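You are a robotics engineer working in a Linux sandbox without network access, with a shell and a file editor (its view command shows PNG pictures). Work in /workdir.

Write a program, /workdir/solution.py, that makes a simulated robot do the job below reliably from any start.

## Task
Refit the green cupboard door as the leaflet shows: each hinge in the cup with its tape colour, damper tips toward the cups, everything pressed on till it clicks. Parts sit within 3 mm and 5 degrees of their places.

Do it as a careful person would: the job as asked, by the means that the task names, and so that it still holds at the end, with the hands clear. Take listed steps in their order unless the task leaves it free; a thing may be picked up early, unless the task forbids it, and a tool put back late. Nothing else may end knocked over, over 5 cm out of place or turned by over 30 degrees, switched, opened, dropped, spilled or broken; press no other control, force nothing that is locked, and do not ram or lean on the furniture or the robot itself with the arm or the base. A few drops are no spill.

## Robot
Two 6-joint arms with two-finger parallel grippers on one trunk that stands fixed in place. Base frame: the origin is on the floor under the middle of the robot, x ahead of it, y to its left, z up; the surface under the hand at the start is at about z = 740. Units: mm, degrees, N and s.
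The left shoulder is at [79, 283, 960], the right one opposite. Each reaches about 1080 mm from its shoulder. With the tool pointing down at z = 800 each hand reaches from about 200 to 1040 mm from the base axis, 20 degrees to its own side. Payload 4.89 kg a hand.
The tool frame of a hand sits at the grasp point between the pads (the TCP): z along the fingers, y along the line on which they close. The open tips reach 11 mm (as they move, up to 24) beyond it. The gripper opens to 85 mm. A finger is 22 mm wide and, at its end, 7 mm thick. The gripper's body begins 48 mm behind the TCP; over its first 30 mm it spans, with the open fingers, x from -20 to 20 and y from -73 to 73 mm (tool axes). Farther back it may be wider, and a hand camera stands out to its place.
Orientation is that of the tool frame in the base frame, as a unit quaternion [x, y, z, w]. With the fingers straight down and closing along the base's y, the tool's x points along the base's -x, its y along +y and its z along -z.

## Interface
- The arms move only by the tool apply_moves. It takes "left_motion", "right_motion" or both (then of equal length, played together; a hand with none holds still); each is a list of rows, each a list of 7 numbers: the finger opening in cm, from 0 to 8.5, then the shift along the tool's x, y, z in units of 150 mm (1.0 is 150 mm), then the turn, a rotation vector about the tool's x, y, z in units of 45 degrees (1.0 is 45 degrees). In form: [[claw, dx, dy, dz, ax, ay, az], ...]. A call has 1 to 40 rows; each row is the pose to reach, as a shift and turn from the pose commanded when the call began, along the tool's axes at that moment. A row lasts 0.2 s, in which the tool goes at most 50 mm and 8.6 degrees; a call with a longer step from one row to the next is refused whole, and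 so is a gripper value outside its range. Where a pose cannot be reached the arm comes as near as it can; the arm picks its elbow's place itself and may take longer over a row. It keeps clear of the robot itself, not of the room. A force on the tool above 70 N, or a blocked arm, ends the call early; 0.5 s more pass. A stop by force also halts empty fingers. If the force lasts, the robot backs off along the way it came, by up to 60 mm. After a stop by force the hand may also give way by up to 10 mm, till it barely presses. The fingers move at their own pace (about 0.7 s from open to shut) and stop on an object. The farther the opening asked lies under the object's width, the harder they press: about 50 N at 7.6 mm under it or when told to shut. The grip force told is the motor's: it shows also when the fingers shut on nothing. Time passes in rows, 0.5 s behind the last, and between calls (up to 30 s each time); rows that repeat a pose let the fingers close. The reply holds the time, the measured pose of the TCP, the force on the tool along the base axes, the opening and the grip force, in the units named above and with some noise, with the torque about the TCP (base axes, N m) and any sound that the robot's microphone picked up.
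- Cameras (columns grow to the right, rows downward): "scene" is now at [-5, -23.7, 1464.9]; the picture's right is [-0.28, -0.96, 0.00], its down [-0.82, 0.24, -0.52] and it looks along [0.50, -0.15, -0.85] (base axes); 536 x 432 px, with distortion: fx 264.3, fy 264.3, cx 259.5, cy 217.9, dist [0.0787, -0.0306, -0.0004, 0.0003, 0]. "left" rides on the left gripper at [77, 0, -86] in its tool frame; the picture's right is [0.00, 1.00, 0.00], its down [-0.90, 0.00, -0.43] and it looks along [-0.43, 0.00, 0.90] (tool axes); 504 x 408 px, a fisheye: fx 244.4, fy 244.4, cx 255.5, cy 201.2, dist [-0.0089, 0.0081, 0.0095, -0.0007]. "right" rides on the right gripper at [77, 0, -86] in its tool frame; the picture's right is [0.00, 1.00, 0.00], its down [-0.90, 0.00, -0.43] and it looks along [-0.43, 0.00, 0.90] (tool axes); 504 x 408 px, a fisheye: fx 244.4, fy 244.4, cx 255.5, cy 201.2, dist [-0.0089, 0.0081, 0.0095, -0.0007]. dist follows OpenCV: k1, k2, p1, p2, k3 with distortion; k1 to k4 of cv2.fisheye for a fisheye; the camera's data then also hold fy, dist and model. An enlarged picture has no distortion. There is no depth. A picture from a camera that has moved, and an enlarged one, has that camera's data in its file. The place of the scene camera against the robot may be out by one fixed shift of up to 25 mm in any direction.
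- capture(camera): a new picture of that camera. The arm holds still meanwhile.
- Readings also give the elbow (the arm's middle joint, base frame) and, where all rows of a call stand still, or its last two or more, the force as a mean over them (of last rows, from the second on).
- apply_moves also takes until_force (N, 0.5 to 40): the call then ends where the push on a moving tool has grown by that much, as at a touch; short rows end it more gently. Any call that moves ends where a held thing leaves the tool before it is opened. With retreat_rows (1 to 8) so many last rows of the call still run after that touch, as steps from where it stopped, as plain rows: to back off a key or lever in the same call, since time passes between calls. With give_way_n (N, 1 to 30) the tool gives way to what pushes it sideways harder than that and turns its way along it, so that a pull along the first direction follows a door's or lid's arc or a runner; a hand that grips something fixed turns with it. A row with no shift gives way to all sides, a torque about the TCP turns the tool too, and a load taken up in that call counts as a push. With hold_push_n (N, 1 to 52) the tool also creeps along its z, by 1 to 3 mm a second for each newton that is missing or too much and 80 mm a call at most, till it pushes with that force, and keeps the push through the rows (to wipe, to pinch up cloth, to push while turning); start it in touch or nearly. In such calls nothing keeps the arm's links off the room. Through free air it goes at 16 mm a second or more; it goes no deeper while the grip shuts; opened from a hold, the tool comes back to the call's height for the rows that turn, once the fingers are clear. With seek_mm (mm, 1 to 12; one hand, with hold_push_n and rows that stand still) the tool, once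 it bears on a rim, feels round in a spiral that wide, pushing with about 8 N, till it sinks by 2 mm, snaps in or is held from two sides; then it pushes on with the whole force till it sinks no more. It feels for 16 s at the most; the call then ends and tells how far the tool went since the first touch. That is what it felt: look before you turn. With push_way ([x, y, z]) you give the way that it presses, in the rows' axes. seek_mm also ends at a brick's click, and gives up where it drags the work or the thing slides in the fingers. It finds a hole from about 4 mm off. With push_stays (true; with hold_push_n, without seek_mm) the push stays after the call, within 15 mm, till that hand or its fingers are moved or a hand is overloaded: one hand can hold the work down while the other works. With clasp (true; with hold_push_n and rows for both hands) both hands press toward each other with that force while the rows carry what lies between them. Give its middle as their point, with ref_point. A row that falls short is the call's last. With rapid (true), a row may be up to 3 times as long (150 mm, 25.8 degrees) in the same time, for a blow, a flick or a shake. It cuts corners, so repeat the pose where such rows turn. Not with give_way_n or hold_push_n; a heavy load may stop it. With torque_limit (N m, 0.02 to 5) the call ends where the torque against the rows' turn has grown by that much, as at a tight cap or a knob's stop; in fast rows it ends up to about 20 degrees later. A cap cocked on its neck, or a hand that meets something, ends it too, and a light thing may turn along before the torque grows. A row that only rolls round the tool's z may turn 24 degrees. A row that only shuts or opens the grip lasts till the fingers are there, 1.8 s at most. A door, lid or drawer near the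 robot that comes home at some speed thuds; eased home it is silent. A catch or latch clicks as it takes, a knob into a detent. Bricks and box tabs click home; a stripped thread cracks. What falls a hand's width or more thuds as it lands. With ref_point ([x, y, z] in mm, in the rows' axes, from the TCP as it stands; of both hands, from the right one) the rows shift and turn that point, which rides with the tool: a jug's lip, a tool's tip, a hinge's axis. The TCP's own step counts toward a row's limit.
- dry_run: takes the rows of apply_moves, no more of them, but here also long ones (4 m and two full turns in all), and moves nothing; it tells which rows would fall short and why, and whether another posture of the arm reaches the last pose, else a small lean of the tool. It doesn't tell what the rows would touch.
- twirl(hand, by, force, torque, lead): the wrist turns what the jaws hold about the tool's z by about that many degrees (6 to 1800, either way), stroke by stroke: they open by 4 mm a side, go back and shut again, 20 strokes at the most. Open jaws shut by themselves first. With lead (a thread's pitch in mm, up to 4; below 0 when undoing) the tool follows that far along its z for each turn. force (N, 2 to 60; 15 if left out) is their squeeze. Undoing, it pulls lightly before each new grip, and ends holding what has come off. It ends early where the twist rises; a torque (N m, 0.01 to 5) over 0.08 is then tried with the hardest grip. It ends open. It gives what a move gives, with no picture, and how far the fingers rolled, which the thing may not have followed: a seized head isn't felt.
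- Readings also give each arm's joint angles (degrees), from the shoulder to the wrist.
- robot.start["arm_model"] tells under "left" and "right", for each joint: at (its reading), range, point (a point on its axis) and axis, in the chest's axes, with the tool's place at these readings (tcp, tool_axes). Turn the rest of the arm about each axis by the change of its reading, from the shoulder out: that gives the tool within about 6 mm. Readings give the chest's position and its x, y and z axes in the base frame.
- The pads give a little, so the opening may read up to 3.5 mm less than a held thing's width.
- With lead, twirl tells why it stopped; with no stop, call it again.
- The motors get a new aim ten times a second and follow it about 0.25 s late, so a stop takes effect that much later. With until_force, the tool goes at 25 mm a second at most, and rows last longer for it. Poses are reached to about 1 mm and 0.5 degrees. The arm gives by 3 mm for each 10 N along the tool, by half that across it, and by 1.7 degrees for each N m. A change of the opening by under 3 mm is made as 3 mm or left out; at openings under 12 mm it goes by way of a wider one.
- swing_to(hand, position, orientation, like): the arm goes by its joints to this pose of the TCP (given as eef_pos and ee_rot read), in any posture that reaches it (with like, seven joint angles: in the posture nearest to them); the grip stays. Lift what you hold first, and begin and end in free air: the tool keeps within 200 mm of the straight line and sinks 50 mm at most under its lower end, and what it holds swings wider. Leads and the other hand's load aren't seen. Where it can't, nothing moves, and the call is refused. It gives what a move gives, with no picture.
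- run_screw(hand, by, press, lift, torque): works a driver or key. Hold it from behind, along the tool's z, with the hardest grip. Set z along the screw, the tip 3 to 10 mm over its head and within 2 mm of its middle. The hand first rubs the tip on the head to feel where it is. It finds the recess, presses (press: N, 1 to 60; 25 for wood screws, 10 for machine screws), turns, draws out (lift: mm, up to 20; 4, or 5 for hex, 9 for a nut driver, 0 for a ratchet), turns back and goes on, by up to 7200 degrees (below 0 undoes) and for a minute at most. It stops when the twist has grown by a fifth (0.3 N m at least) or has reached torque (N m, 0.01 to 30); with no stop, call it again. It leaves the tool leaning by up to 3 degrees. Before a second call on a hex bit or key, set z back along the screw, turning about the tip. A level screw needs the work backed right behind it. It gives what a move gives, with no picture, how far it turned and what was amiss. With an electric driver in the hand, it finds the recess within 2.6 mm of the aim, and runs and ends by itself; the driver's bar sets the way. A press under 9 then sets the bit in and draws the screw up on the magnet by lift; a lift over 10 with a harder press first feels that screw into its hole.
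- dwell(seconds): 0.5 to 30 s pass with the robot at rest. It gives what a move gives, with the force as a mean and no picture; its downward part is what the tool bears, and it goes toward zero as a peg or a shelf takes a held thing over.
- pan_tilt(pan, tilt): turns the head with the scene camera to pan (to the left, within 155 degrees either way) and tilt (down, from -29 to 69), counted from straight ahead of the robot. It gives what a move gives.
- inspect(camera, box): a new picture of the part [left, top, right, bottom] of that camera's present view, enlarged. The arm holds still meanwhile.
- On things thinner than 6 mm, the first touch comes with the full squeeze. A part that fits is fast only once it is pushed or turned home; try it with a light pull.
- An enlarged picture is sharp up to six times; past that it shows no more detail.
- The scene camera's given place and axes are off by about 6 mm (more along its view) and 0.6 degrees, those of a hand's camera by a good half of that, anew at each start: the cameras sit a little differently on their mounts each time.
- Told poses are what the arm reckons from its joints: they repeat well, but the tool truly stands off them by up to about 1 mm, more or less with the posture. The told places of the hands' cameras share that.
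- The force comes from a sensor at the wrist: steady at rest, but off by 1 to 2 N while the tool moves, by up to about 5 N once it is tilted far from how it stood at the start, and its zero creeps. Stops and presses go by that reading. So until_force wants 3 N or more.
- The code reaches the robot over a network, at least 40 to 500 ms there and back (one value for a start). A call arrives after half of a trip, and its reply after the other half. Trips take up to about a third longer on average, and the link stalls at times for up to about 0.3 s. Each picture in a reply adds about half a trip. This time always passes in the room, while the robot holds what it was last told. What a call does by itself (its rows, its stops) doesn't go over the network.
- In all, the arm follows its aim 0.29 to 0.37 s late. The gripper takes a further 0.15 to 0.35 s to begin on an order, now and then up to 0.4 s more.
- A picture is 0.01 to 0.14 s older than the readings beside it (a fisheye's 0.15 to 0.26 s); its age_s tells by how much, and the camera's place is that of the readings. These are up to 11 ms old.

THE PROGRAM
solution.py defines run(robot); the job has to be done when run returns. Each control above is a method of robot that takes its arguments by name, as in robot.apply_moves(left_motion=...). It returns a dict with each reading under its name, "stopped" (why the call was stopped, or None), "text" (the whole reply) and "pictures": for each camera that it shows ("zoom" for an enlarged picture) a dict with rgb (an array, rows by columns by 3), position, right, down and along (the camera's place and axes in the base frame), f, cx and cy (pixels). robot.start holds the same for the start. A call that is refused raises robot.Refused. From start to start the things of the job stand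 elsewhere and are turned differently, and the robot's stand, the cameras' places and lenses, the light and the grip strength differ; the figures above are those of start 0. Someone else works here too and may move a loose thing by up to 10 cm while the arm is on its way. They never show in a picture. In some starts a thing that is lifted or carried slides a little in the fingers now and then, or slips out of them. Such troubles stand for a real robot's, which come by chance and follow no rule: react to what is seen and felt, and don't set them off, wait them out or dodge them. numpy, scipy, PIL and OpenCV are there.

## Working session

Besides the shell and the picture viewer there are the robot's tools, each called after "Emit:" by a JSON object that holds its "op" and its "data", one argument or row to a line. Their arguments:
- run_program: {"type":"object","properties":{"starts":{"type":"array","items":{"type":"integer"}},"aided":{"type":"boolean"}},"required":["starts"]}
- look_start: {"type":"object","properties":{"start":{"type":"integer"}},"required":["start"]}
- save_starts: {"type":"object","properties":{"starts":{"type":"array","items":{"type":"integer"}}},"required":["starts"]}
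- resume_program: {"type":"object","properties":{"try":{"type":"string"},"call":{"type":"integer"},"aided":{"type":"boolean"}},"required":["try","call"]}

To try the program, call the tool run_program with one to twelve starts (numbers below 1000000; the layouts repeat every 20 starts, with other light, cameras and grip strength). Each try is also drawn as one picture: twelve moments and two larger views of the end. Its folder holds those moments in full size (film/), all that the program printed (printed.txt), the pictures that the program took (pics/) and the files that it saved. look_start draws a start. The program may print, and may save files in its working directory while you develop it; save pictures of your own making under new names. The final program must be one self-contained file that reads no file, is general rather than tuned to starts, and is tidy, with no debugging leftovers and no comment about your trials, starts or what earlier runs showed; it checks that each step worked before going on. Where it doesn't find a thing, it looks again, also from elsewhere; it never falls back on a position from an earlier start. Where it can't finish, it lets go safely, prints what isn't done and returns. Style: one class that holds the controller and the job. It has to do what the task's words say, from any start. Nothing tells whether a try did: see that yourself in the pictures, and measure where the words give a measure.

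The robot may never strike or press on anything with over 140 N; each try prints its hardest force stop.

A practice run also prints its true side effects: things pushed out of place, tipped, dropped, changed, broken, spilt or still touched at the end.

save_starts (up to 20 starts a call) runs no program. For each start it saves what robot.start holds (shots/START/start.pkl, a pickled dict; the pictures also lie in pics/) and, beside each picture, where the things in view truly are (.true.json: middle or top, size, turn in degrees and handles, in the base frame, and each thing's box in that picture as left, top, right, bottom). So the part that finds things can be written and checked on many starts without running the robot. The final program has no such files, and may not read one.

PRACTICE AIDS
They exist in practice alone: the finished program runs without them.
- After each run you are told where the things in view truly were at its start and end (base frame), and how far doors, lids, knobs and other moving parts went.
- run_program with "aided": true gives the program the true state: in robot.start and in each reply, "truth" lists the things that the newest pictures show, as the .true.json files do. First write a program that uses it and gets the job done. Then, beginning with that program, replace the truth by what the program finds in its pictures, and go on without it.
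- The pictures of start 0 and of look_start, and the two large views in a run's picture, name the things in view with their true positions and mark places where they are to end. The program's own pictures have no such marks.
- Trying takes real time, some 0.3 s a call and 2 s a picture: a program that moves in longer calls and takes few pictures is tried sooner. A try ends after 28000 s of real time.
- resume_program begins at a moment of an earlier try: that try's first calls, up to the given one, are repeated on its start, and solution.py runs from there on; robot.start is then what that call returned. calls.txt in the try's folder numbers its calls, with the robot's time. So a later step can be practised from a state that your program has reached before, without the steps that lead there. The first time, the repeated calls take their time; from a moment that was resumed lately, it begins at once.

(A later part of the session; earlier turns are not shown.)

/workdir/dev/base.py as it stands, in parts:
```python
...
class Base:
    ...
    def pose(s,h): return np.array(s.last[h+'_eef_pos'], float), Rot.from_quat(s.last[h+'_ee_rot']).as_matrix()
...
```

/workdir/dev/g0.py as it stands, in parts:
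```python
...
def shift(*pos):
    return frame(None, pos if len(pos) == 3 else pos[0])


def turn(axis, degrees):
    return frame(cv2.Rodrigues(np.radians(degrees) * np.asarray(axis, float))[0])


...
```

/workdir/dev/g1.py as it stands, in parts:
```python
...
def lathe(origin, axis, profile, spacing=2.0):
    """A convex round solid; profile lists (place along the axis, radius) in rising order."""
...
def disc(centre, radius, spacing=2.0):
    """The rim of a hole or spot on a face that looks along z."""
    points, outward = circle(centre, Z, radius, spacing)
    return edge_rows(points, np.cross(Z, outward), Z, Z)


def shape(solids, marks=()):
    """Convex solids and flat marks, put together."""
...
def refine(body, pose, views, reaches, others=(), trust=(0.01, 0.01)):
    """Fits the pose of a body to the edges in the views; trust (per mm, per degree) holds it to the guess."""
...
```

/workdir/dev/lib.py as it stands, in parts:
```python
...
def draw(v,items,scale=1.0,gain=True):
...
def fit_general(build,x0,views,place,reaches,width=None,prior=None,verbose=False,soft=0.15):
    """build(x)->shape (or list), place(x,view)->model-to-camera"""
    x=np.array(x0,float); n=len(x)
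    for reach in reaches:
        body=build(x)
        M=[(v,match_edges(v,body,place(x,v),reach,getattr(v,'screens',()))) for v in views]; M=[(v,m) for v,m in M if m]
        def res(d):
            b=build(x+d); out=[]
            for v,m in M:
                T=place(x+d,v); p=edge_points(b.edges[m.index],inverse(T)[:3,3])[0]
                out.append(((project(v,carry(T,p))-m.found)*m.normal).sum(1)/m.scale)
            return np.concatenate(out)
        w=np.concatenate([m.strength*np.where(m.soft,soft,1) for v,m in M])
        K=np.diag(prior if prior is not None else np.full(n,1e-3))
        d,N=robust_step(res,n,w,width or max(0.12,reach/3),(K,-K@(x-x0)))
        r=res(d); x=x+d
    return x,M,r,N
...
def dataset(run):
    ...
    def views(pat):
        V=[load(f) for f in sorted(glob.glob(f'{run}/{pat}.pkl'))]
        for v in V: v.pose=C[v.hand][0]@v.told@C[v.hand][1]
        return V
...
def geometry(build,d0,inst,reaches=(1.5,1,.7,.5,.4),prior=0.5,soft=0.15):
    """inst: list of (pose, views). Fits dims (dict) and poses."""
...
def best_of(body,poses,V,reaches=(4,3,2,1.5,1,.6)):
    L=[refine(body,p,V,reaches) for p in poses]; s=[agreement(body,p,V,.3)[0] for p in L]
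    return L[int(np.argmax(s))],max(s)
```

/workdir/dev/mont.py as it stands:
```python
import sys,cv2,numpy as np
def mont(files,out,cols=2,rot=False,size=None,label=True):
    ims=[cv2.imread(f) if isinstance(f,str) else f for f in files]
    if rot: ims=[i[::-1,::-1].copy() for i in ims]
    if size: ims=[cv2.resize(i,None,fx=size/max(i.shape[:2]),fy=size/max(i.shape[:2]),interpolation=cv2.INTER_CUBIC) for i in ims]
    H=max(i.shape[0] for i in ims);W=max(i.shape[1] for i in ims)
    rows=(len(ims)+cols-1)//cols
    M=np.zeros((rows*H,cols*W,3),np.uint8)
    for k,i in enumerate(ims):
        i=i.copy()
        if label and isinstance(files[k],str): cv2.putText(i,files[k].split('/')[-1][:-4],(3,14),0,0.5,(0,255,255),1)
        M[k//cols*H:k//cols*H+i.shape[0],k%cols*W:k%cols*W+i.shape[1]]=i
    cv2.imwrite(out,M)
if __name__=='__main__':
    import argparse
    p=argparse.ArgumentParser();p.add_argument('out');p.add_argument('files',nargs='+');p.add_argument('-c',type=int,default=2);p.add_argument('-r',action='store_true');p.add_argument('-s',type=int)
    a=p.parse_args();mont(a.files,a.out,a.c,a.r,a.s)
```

View /tmp/a.png

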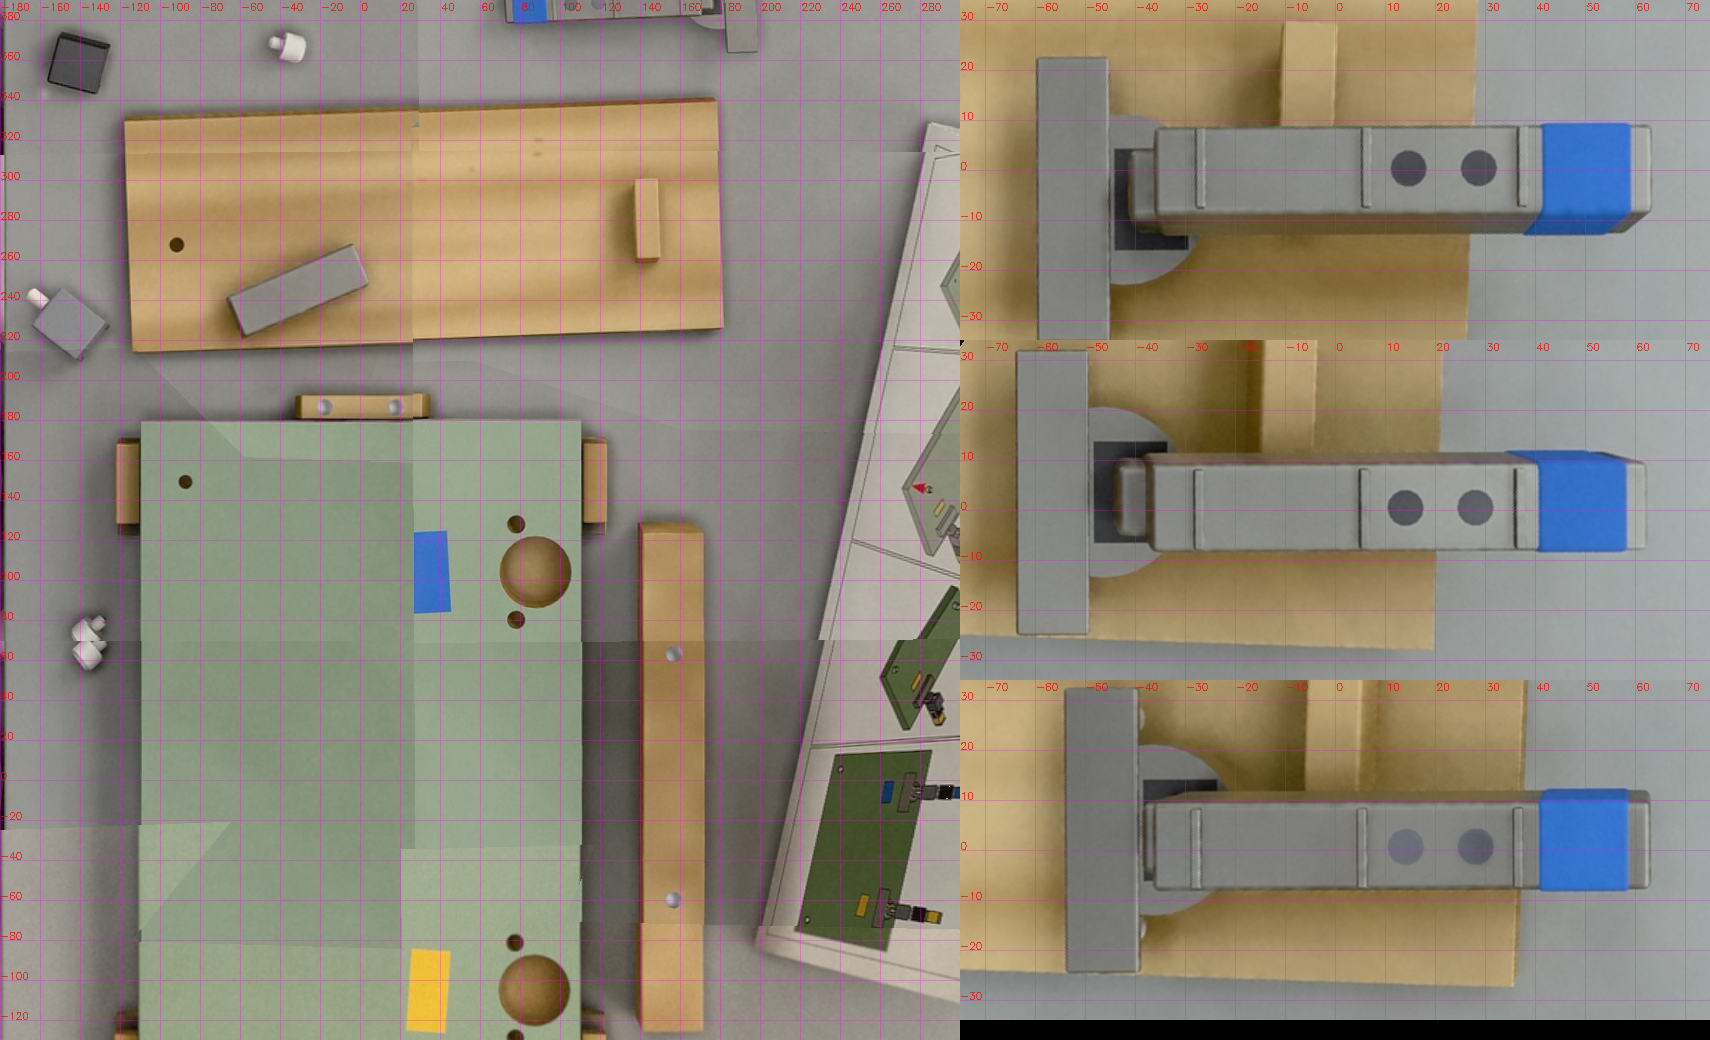

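```bash
cd /workdir; sed -i 's/        r=res(d); x=x+d/        r=res(0*d); x=x+d/' dev/lib.py; cp /tmp/t.py dev/geo_hinge.py; time python3 /tmp/t.py
```

```text
20 0.61; 21 0.55; 22 0.56; 25 0.65; cd=11.09(0.10), cr=18.63(0.01), ct=0.41(0.05), f0=-17.99(0.02), f1=-2.99(0.03), fy=31.10(0.02), ft=1.51(0.05), a0=9.28(0.03), a1=108.69(0.04), ay=9.10(0.01), az0=3.39(0.06), az1=19.32(0.05), ar=1.58(0.05), k0=2.74(0.03), ky=7.39(0.03), kz=11.62(0.11), dy=23.26(0.07), dd=8.86(0.13), dr=3.71(0.07), rw=0.73(0.01), ry=7.90(0.03), rh=0.95(0.05), r0=18.04(0.03), r1=51.08(0.03), r2=82.16(0.04), t0=86.16(0.07), t1=104.85(0.07), sr=3.54(0.01), s0=59.60(0.03), s1=73.63(0.03) med 0.139
20 0.53; 21 0.47; 22 0.47; 25 0.53; cd=10.89(0.13), cr=18.64(0.01), ct=0.55(0.06), f0=-18.36(0.03), f1=-2.86(0.03), fy=30.78(0.02), ft=1.72(0.06), a0=8.86(0.04), a1=110.67(0.05), ay=9.12(0.01), az0=3.45(0.06), az1=19.45(0.06), ar=1.55(0.05), k0=2.77(0.04), ky=7.45(0.03), kz=11.76(0.11), dy=23.31(0.08), dd=8.84(0.15), dr=3.74(0.07), rw=0.11(0.01), ry=8.44(0.04), rh=0.85(0.04), r0=18.79(0.03), r1=51.91(0.04), r2=81.84(0.04), t0=86.28(0.06), t1=104.91(0.06), sr=3.55(0.01), s0=59.75(0.04), s1=73.80(0.04) med 0.14
real	0m10.273s
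user	0m11.779s
sys	0m0.294s
```

View /tmp/a.png

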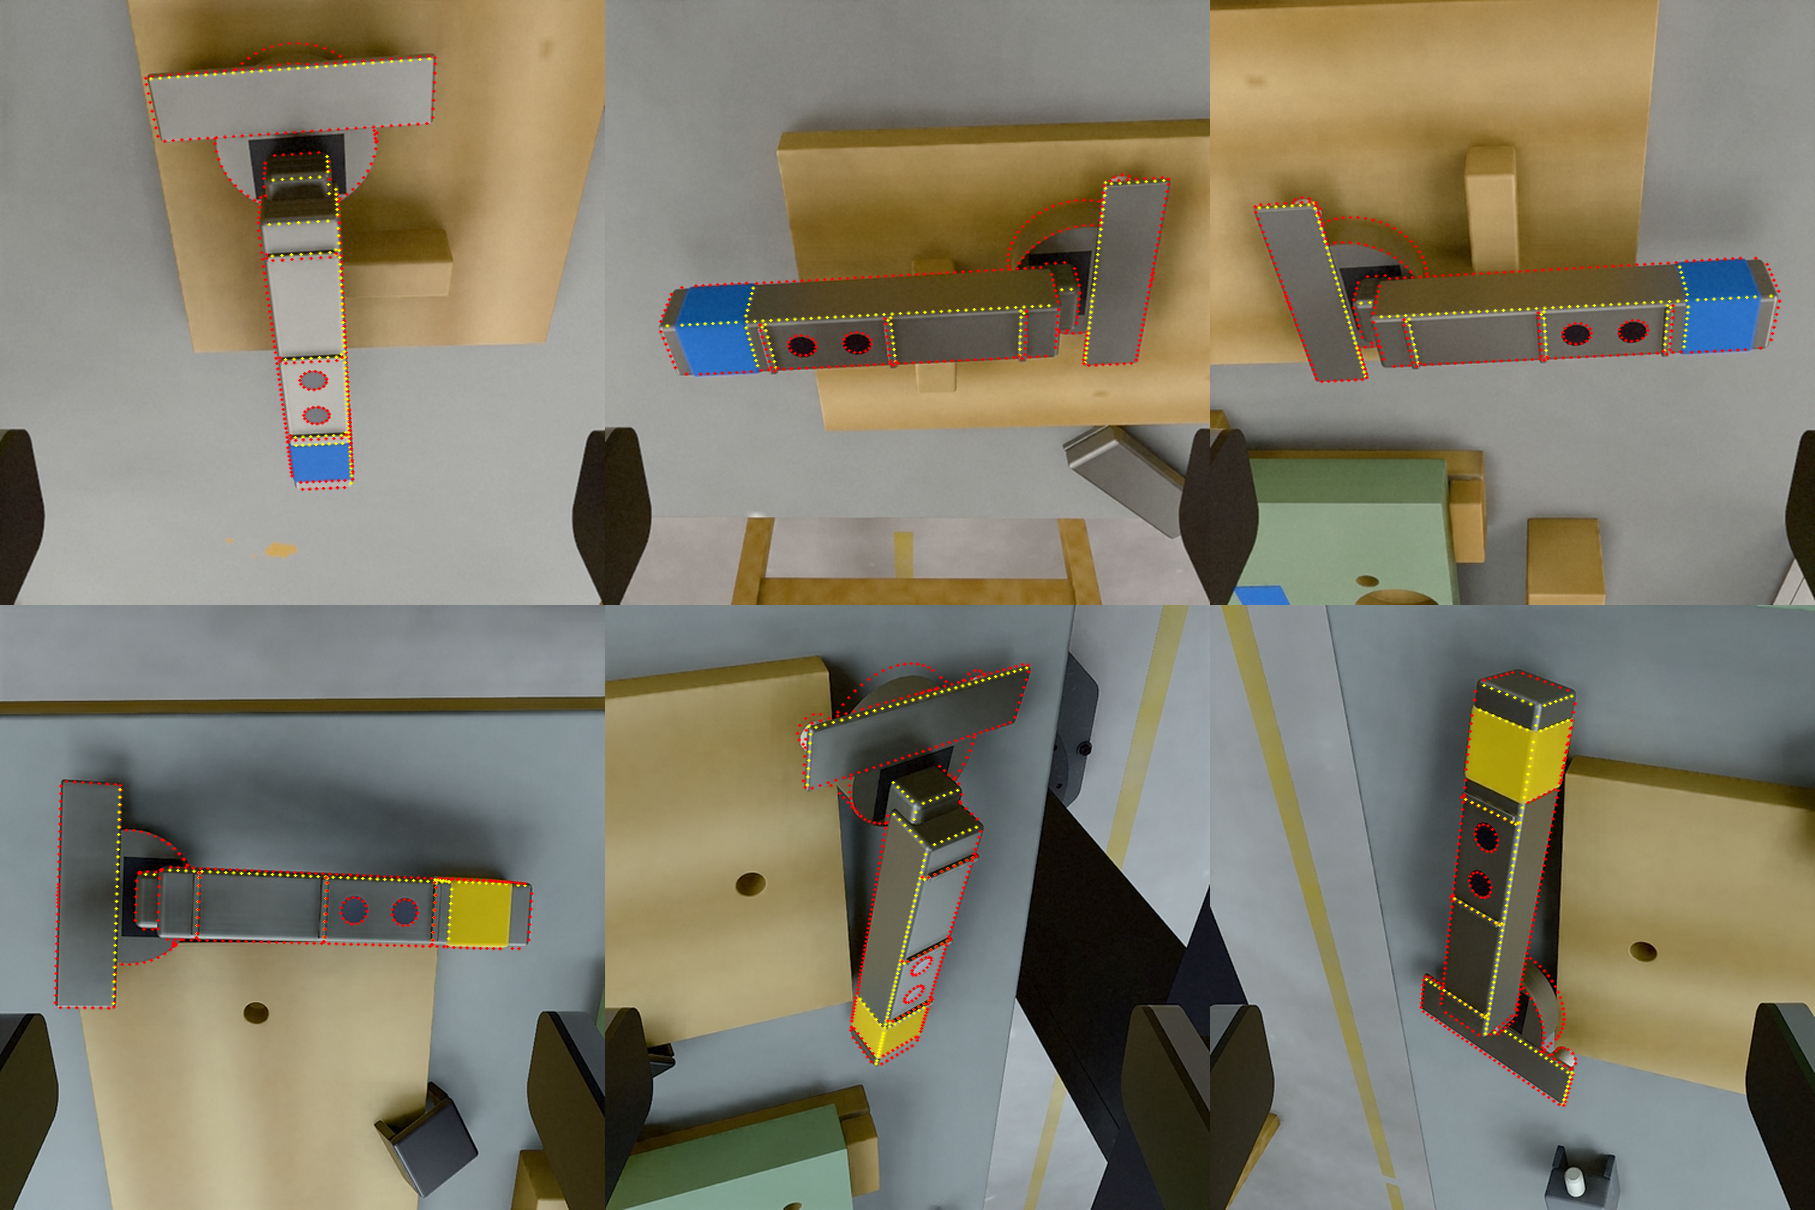

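```bash
cd /workdir; cat > dev/geo_rest.py <<'E'
for f in('g0','g1','lib'): exec(open(f'dev/{f}.py').read())
def fc(d): return shape([box((-d.x,d.x),(-d.y,d.y),(d.z0,d.z1),d.r)]+[box((-d.lx,d.lx),(s*d.ly0,s*d.ly1),(0,d.z0),0.4) for s in(1,-1)])
def dm(d): return shape([box((-d.x,d.x),(-d.y,d.y),(d.z0,d.z1),d.r),lathe((0,0,d.tz),X,[(-d.t,d.tr-d.c),(-d.t+d.c,d.tr),(-d.x,d.tr)],1.5)]+[box((-d.lx,d.lx),(s*d.ly0,s*d.ly1),(0,d.z0),0.4) for s in(1,-1)])
def bu(d): return shape([lathe((0,0,0),Z,[(0,d.r),(d.h-d.ch,d.r),(d.h,d.r1)],1.2),lathe((0,0,0),Z,[(-d.s,d.s1),(-d.s+d.cs,d.sr),(0,d.sr)],1.2)])
K={'flange cover':(fc,dict(x=11.5,y=35,z0=3,z1=11,r=1.5,lx=11,ly0=31.5,ly1=35),{20:{4:'fc2'}}),
 'arm cover':(fc,dict(x=13.5,y=12.5,z0=10,z1=13,r=1,lx=13.5,ly0=9.5,ly1=12.5),{}),
 'hinge damper':(dm,dict(x=14,y=12.5,z0=10,z1=24,r=1.5,lx=14,ly0=9.5,ly1=12.5,tz=17,t=26,tr=4,c=1),{}),
 'door buffer':(bu,dict(r=7,h=11,ch=2,r1=5,s=7,s1=2,cs=1.5,sr=3),{})}
oldv={(472,246):'fc2_*',(405,159):'ac2_*',(312,212):'dm2_*',(320,-555):'dm_*',(273,-169):'bu_[01]'}
out=[]
for name,(b,d0,_) in K.items():
  B=b(Record(**d0)); inst=[]
  for s in(20,21,22,25):
    d=dataset(s)
    for n,p in enumerate(d.parts):
        if p['name']==name:
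            V=d.views(f'part_{n}_*')
            if len(V)<3: continue
            k=tuple(int(x) for x in p['centre'][:2])
            if k in oldv: V+=old(oldv[k])
            if name=='door buffer': P=[shift(p['centre'])@turn(Z,a)@turn(Y,90)@shift(-B.centre) for a in range(0,360,20)]
            else: P=[shift(p['centre'])@turn(Z,p['yaw']+90)@turn([np.cos(a),np.sin(a),0],p['tilt'])@shift(-B.centre) for a in (np.arange(8)*np.pi/4 if p['tilt'] else [0])]
            P,sc=best_of(B,P,V); print(s,round(sc,2),end='; ')
            if sc>.35: inst.append((P,V))
  print(name); dd,PP=geometry(b,d0,inst,(1.5,1,.7,.5,.4,.4))
  V=inst[0][1]; out+=[draw(v,[(b(Record(**dd)),PP[0])],.8) for v in (V[0],V[-2],V[-1])]+[draw(inst[-1][1][1],[(b(Record(**dd)),PP[-1])],.8)]
mont(out,'/tmp/a.png',4)
def jig(d):
    S=[box((-110,110),(-180,180),(-19,0),0,6),box((d.r0,d.r1),(-d.ry,d.ry),(-31,d.rz),1,5)]
    for a in(1,-1):
        S+=[box((-d.sx,d.sx),(a*d.s0,a*d.s1),(-31,d.sz),1,3)]
        for b in(1,-1): S+=[box((b*d.c0,b*d.c1),(a*d.cy0,a*d.cy1),(-31,d.cz),1,3)]
    return shape(S)
inst=[(shift(dataset(s).D),dataset(s).views('sur_*')+dataset(s).views('cal_*')) for s in(20,25)]
geometry(jig,dict(r0=140,r1=170,ry=125,rz=3,sx=28,s0=181,s1=193,sz=-5,c0=111,c1=122,cy0=129,cy1=170,cz=-5),inst,(4,3,2,1.5,1),prior=.05)
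def board(d): return shape([box((-d.x,d.x),(-d.y,d.y),(0,d.z),0,5),box((d.b0,d.b1),(-d.by,d.by),(10,d.bz),.8,3)],[disc((d.hx,0,d.z),d.hr)])
d0=dict(x=150,y=55,z=10,b0=105,b1=117,by=20,bz=25,hx=-122,hr=4); B=board(Record(**d0)); inst=[]
for s in(20,21,22,25):
    d=dataset(s); V=d.views('sur_*')
    for p in {tuple(t['centre']):t for t in d.things if t['name']=='fittings board'}.values():
        P=refine(B,shift(*p['centre'][:2],740)@turn(Z,p['yaw']+90),V,(3,2,1)); inst.append((P,[v for v in V if abs(v.pose[1,3]-P[1,3])<330]))
geometry(board,d0,inst,(4,3,2,1.5,1),prior=.05)
E
time python3 dev/geo_rest.py
```

```text
20 0.8; 20 0.84; 21 0.65; 21 0.83; 22 0.66; 22 0.76; 25 0.77; 25 0.78; flange cover
x=11.53(0.01), y=35.03(0.02), z0=2.87(0.09), z1=10.65(0.09), r=1.55(0.06), lx=10.97(0.04), ly0=31.48(0.11), ly1=34.93(0.02) med 0.067
20 0.91; 20 0.84; 21 0.82; 21 0.77; 22 0.82; 22 0.86; 25 0.92; 25 0.89; arm cover
x=13.43(0.01), y=12.44(0.01), z0=10.05(0.05), z1=13.37(0.05), r=1.27(0.06), lx=13.46(0.01), ly0=9.57(0.03), ly1=12.55(0.01) med 0.056
20 0.63; 20 0.56; 21 0.59; 21 0.38; 22 0.64; 22 0.65; 25 0.68; 25 0.66; hinge damper
x=14.54(0.01), y=12.52(0.01), z0=10.11(0.04), z1=24.08(0.04), r=1.59(0.05), lx=14.49(0.01), ly0=9.49(0.03), ly1=12.55(0.01), tz=17.96(0.04), t=26.07(0.02), tr=3.51(0.01), c=0.90(0.02) med 0.06
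20 0.74; 20 0.78; 21 0.8; 21 0.56; 22 0.63; 22 0.63; 25 0.83; 25 0.78; door buffer
r=7.00(0.01), h=10.89(0.01), ch=2.03(0.01), r1=4.96(0.02), s=7.24(0.02), s1=1.75(0.03), cs=1.22(0.02), sr=3.01(0.01) med 0.038
r0=139.87(0.01), r1=169.89(0.01), ry=124.91(0.02), rz=4.11(0.06), sx=30.06(0.01), s0=181.50(0.02), s1=192.93(0.01), sz=-7.24(0.03), c0=109.98(0.01), c1=122.96(0.01), cy0=128.05(0.02), cy1=168.74(0.03), cz=-7.82(0.03) med 0.117
x=149.94(0.02), y=54.89(0.01), z=9.90(0.02), b0=106.12(0.02), b1=116.93(0.02), by=19.95(0.02), bz=24.96(0.07), hx=-124.89(0.02), hr=3.63(0.01) med 0.094
real	0m31.033s
user	0m34.814s
sys	0m0.640s
```

View /tmp/a.png

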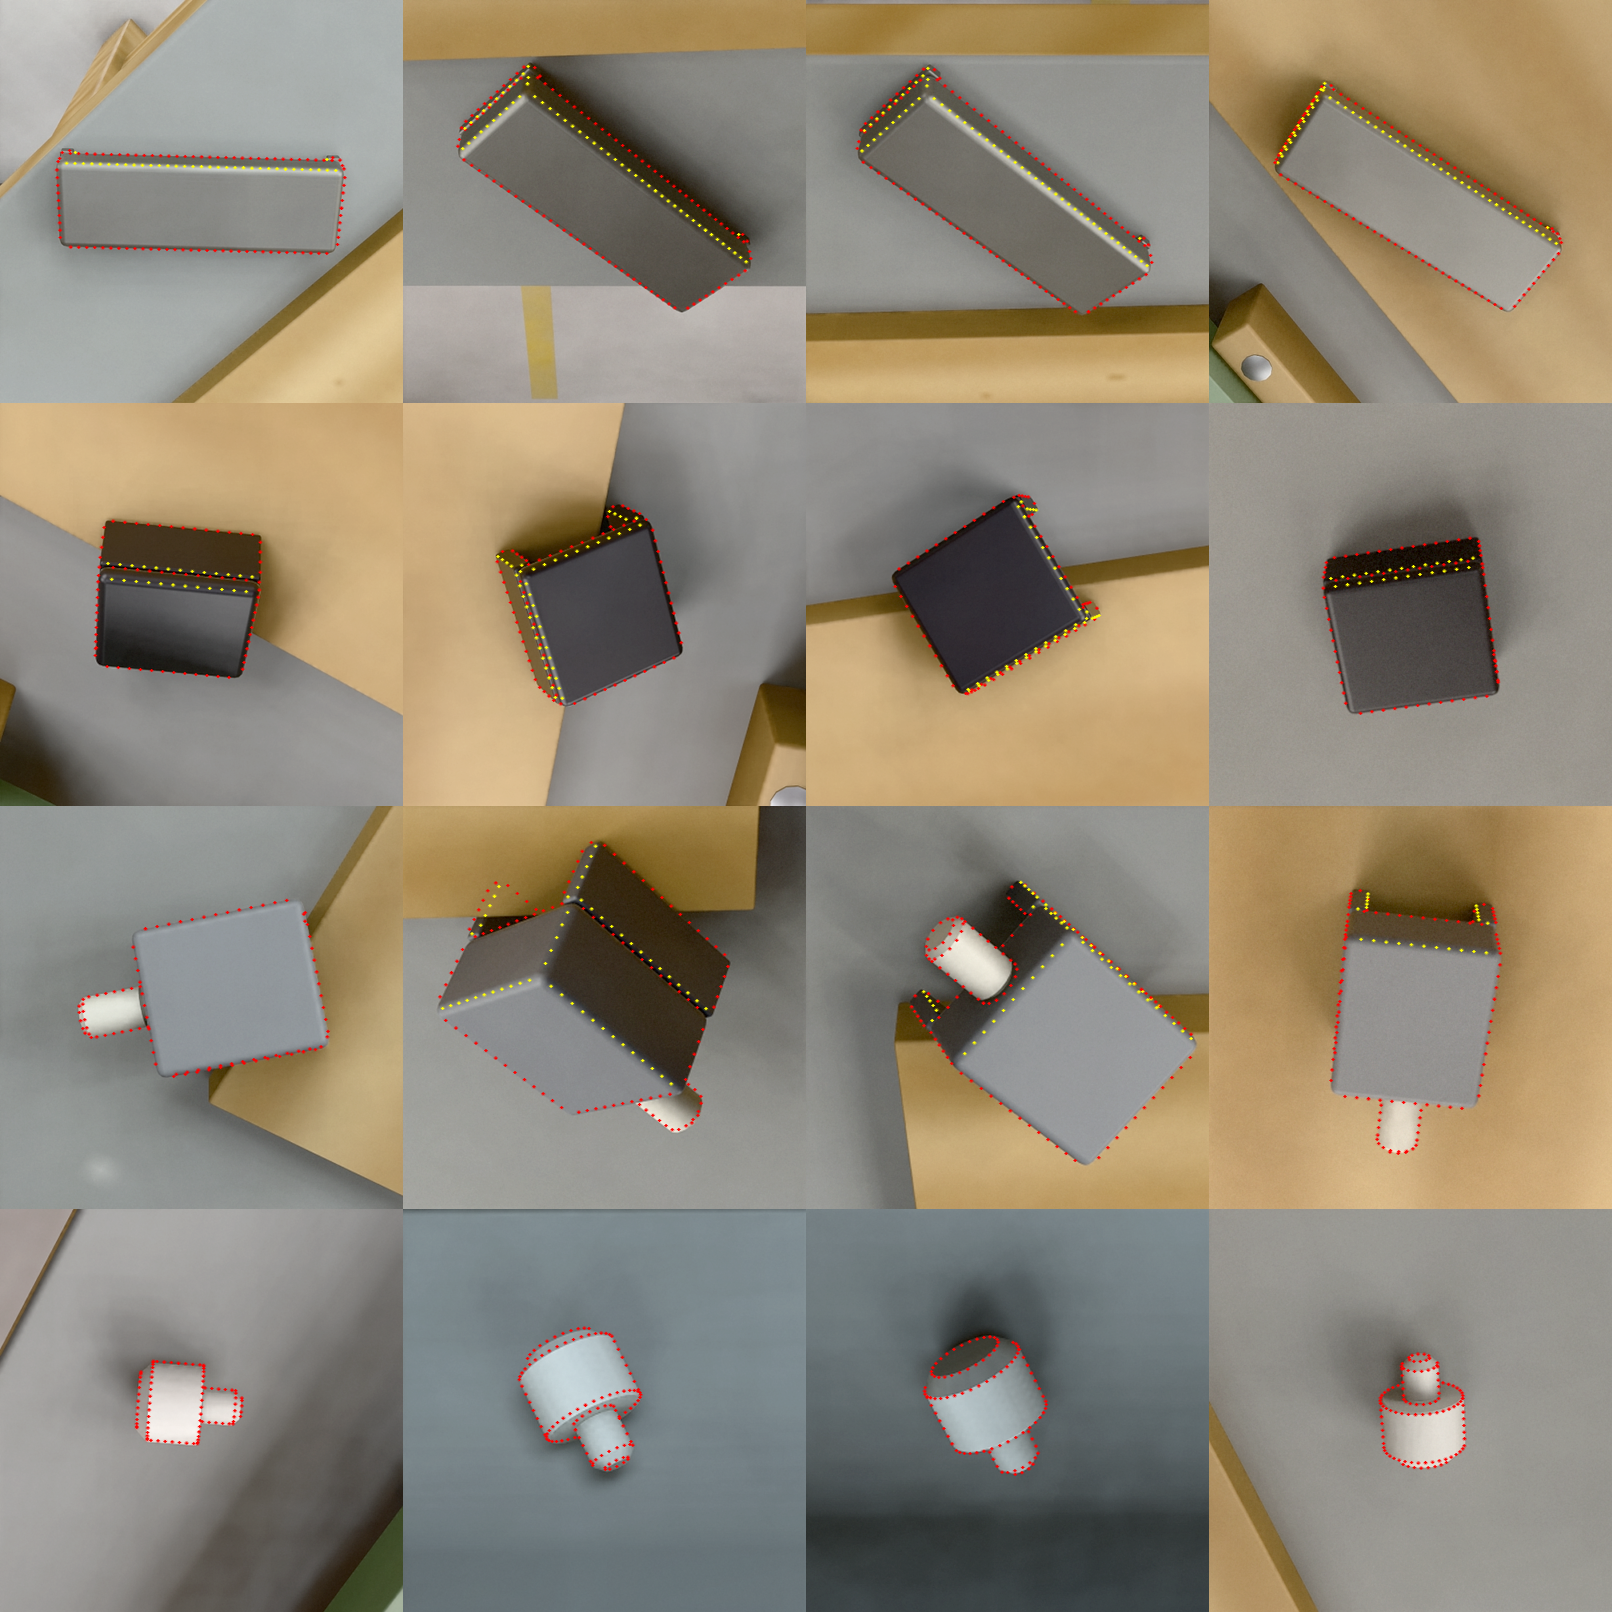

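```bash
cd /workdir; ls; ls dev runs; cat dev/g0.py
```

```text
dev
pics
runs
shots
solution.py
start0
dev:
base.py
e1.py
e2.py
e3.py
e4.py
g0.py
g1.py
geo_hinge.py
geo_rest.py
lib.py
mont.py
x0.py

runs:
002_start1
003_start0
004_start0
005_start0
005_start5
006_start0
006_start5
007_start20
007_start21
007_start22
007_start23
007_start24
007_start25
"""Refits the cupboard door: hinges, flange covers, dampers, arm covers and buffers."""
import itertools
from types import SimpleNamespace as Record

import cv2
import numpy as np
from scipy import ndimage
from scipy.optimize import least_squares
from scipy.spatial.transform import Rotation

HANDS = ("left", "right")
X, Y, Z = np.eye(3)


# ---------------------------------------------------------------- rigid motions

def unit(v):
    v = np.asarray(v, float)
    return v / (np.linalg.norm(v, axis=-1, keepdims=True) + 1e-12)


def frame(rot=None, pos=(0, 0, 0)):
    out = np.eye(4)
    if rot is not None:
        out[:3, :3] = rot
    out[:3, 3] = pos
    return out


def shift(*pos):
    return frame(None, pos if len(pos) == 3 else pos[0])


def turn(axis, degrees):
    return frame(cv2.Rodrigues(np.radians(degrees) * np.asarray(axis, float))[0])


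def twist(v):
    """The motion with shift v[:3] (mm) and rotation vector v[3:] (radians)."""
    return frame(cv2.Rodrigues(np.asarray(v[3:], float))[0], v[:3])


def untwist(pose):
    return np.r_[pose[:3, 3], Rotation.from_matrix(pose[:3, :3]).as_rotvec()]


def inverse(pose):
    return frame(pose[:3, :3].T, -pose[:3, :3].T @ pose[:3, 3])


def carry(pose, points):
    return np.asarray(points, float) @ pose[:3, :3].T + pose[:3, 3]


def angle_between(a, b):
    return float(np.degrees(np.arccos(np.clip(unit(a) @ unit(b), -1, 1))))


def apart(a, b):
    """Distance and angle between two poses."""
    v = untwist(inverse(a) @ b)
    return float(np.linalg.norm(v[:3])), float(np.degrees(np.linalg.norm(v[3:])))


def yaw_of(pose):
    return float(np.degrees(np.arctan2(pose[1, 0], pose[0, 0])))


DOWN = turn(Y, 180)


# ---------------------------------------------------------------- arm kinematics

def arm_geometry(start, hand):
    """Link lengths and joint ranges of one arm, from the robot's own model."""
    model = start["arm_model"][hand]
    point, axis = np.array(model["point"]), np.array(model["axis"])
    across, tool_z = axis[1], np.array(model["tool_axes"])[2]
    flat = lambda v: np.linalg.norm(v - across * (v @ across))
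    return Record(
        base=point[0] + start["chest position"], side=-np.sign(axis[0][2]),
        offset=(point[5] - point[0]) @ across, upper=flat(point[3] - point[1]),
        fore=flat(point[4] - point[3]), wrist=abs((point[6] - point[5]) @ axis[5]),
        tool=(np.array(model["tcp"]) - point[5]) @ tool_z,
        range=np.delete(np.array(model["range"]), 2, axis=0))


def solve_arm(arm, poses):
    """Joint angles, their margin (below 0: out of reach) and the link ends, for many tool poses."""
    poses = np.asarray(poses).reshape(-1, 4, 4)
    tool_x, tool_z = poses[:, :3, 0], poses[:, :3, 2]
    centre = poses[:, :3, 3] - arm.tool * tool_z - arm.base
    radius = np.hypot(centre[:, 0], centre[:, 1])
    heading = np.arctan2(centre[:, 1], centre[:, 0]) - np.arcsin(np.clip(arm.offset / radius, -1, 1))
    out = np.stack([np.cos(heading), np.sin(heading), 0 * heading], 1)
    across = np.cross(Z, out)
    wrist_axis = unit(np.cross(tool_z, across))
    wrist = centre - arm.wrist * wrist_axis
    u, h = (wrist * out).sum(1), wrist[:, 2]
    span = np.hypot(u, h)
    bend = np.arccos(np.clip((span ** 2 - arm.upper ** 2 - arm.fore ** 2) / (2 * arm.upper * arm.fore), -1, 1))
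    lift = np.arctan2(u, h) - np.arctan2(arm.fore * np.sin(bend), arm.upper + arm.fore * np.cos(bend))
    pitch = np.arctan2(wrist_axis[:, 2], (wrist_axis * out).sum(1))
    swivel = np.arccos(np.clip(-arm.side * (tool_z * across).sum(1), -1, 1))
    roll = arm.side * np.arctan2((np.cross(wrist_axis, tool_x) * tool_z).sum(1), -(wrist_axis * tool_x).sum(1))
    joints = np.degrees(np.stack([-arm.side * heading, lift, bend, lift + bend + pitch, swivel, roll], 1))
    margin = np.minimum(joints - arm.range[:, 0], arm.range[:, 1] - joints).min(1)
    margin = np.min([margin, (radius - abs(arm.offset)) / 4 - 4, joints[:, 2] - 14,
                     joints[:, 4] - 14, 166 - joints[:, 4]], axis=0)
    elbow = arm.upper * (np.sin(lift)[:, None] * out + np.cos(lift)[:, None] * Z)
    links = np.stack([elbow, wrist - arm.offset * across, wrist, centre], 1) + arm.base
    return joints, margin, links
```

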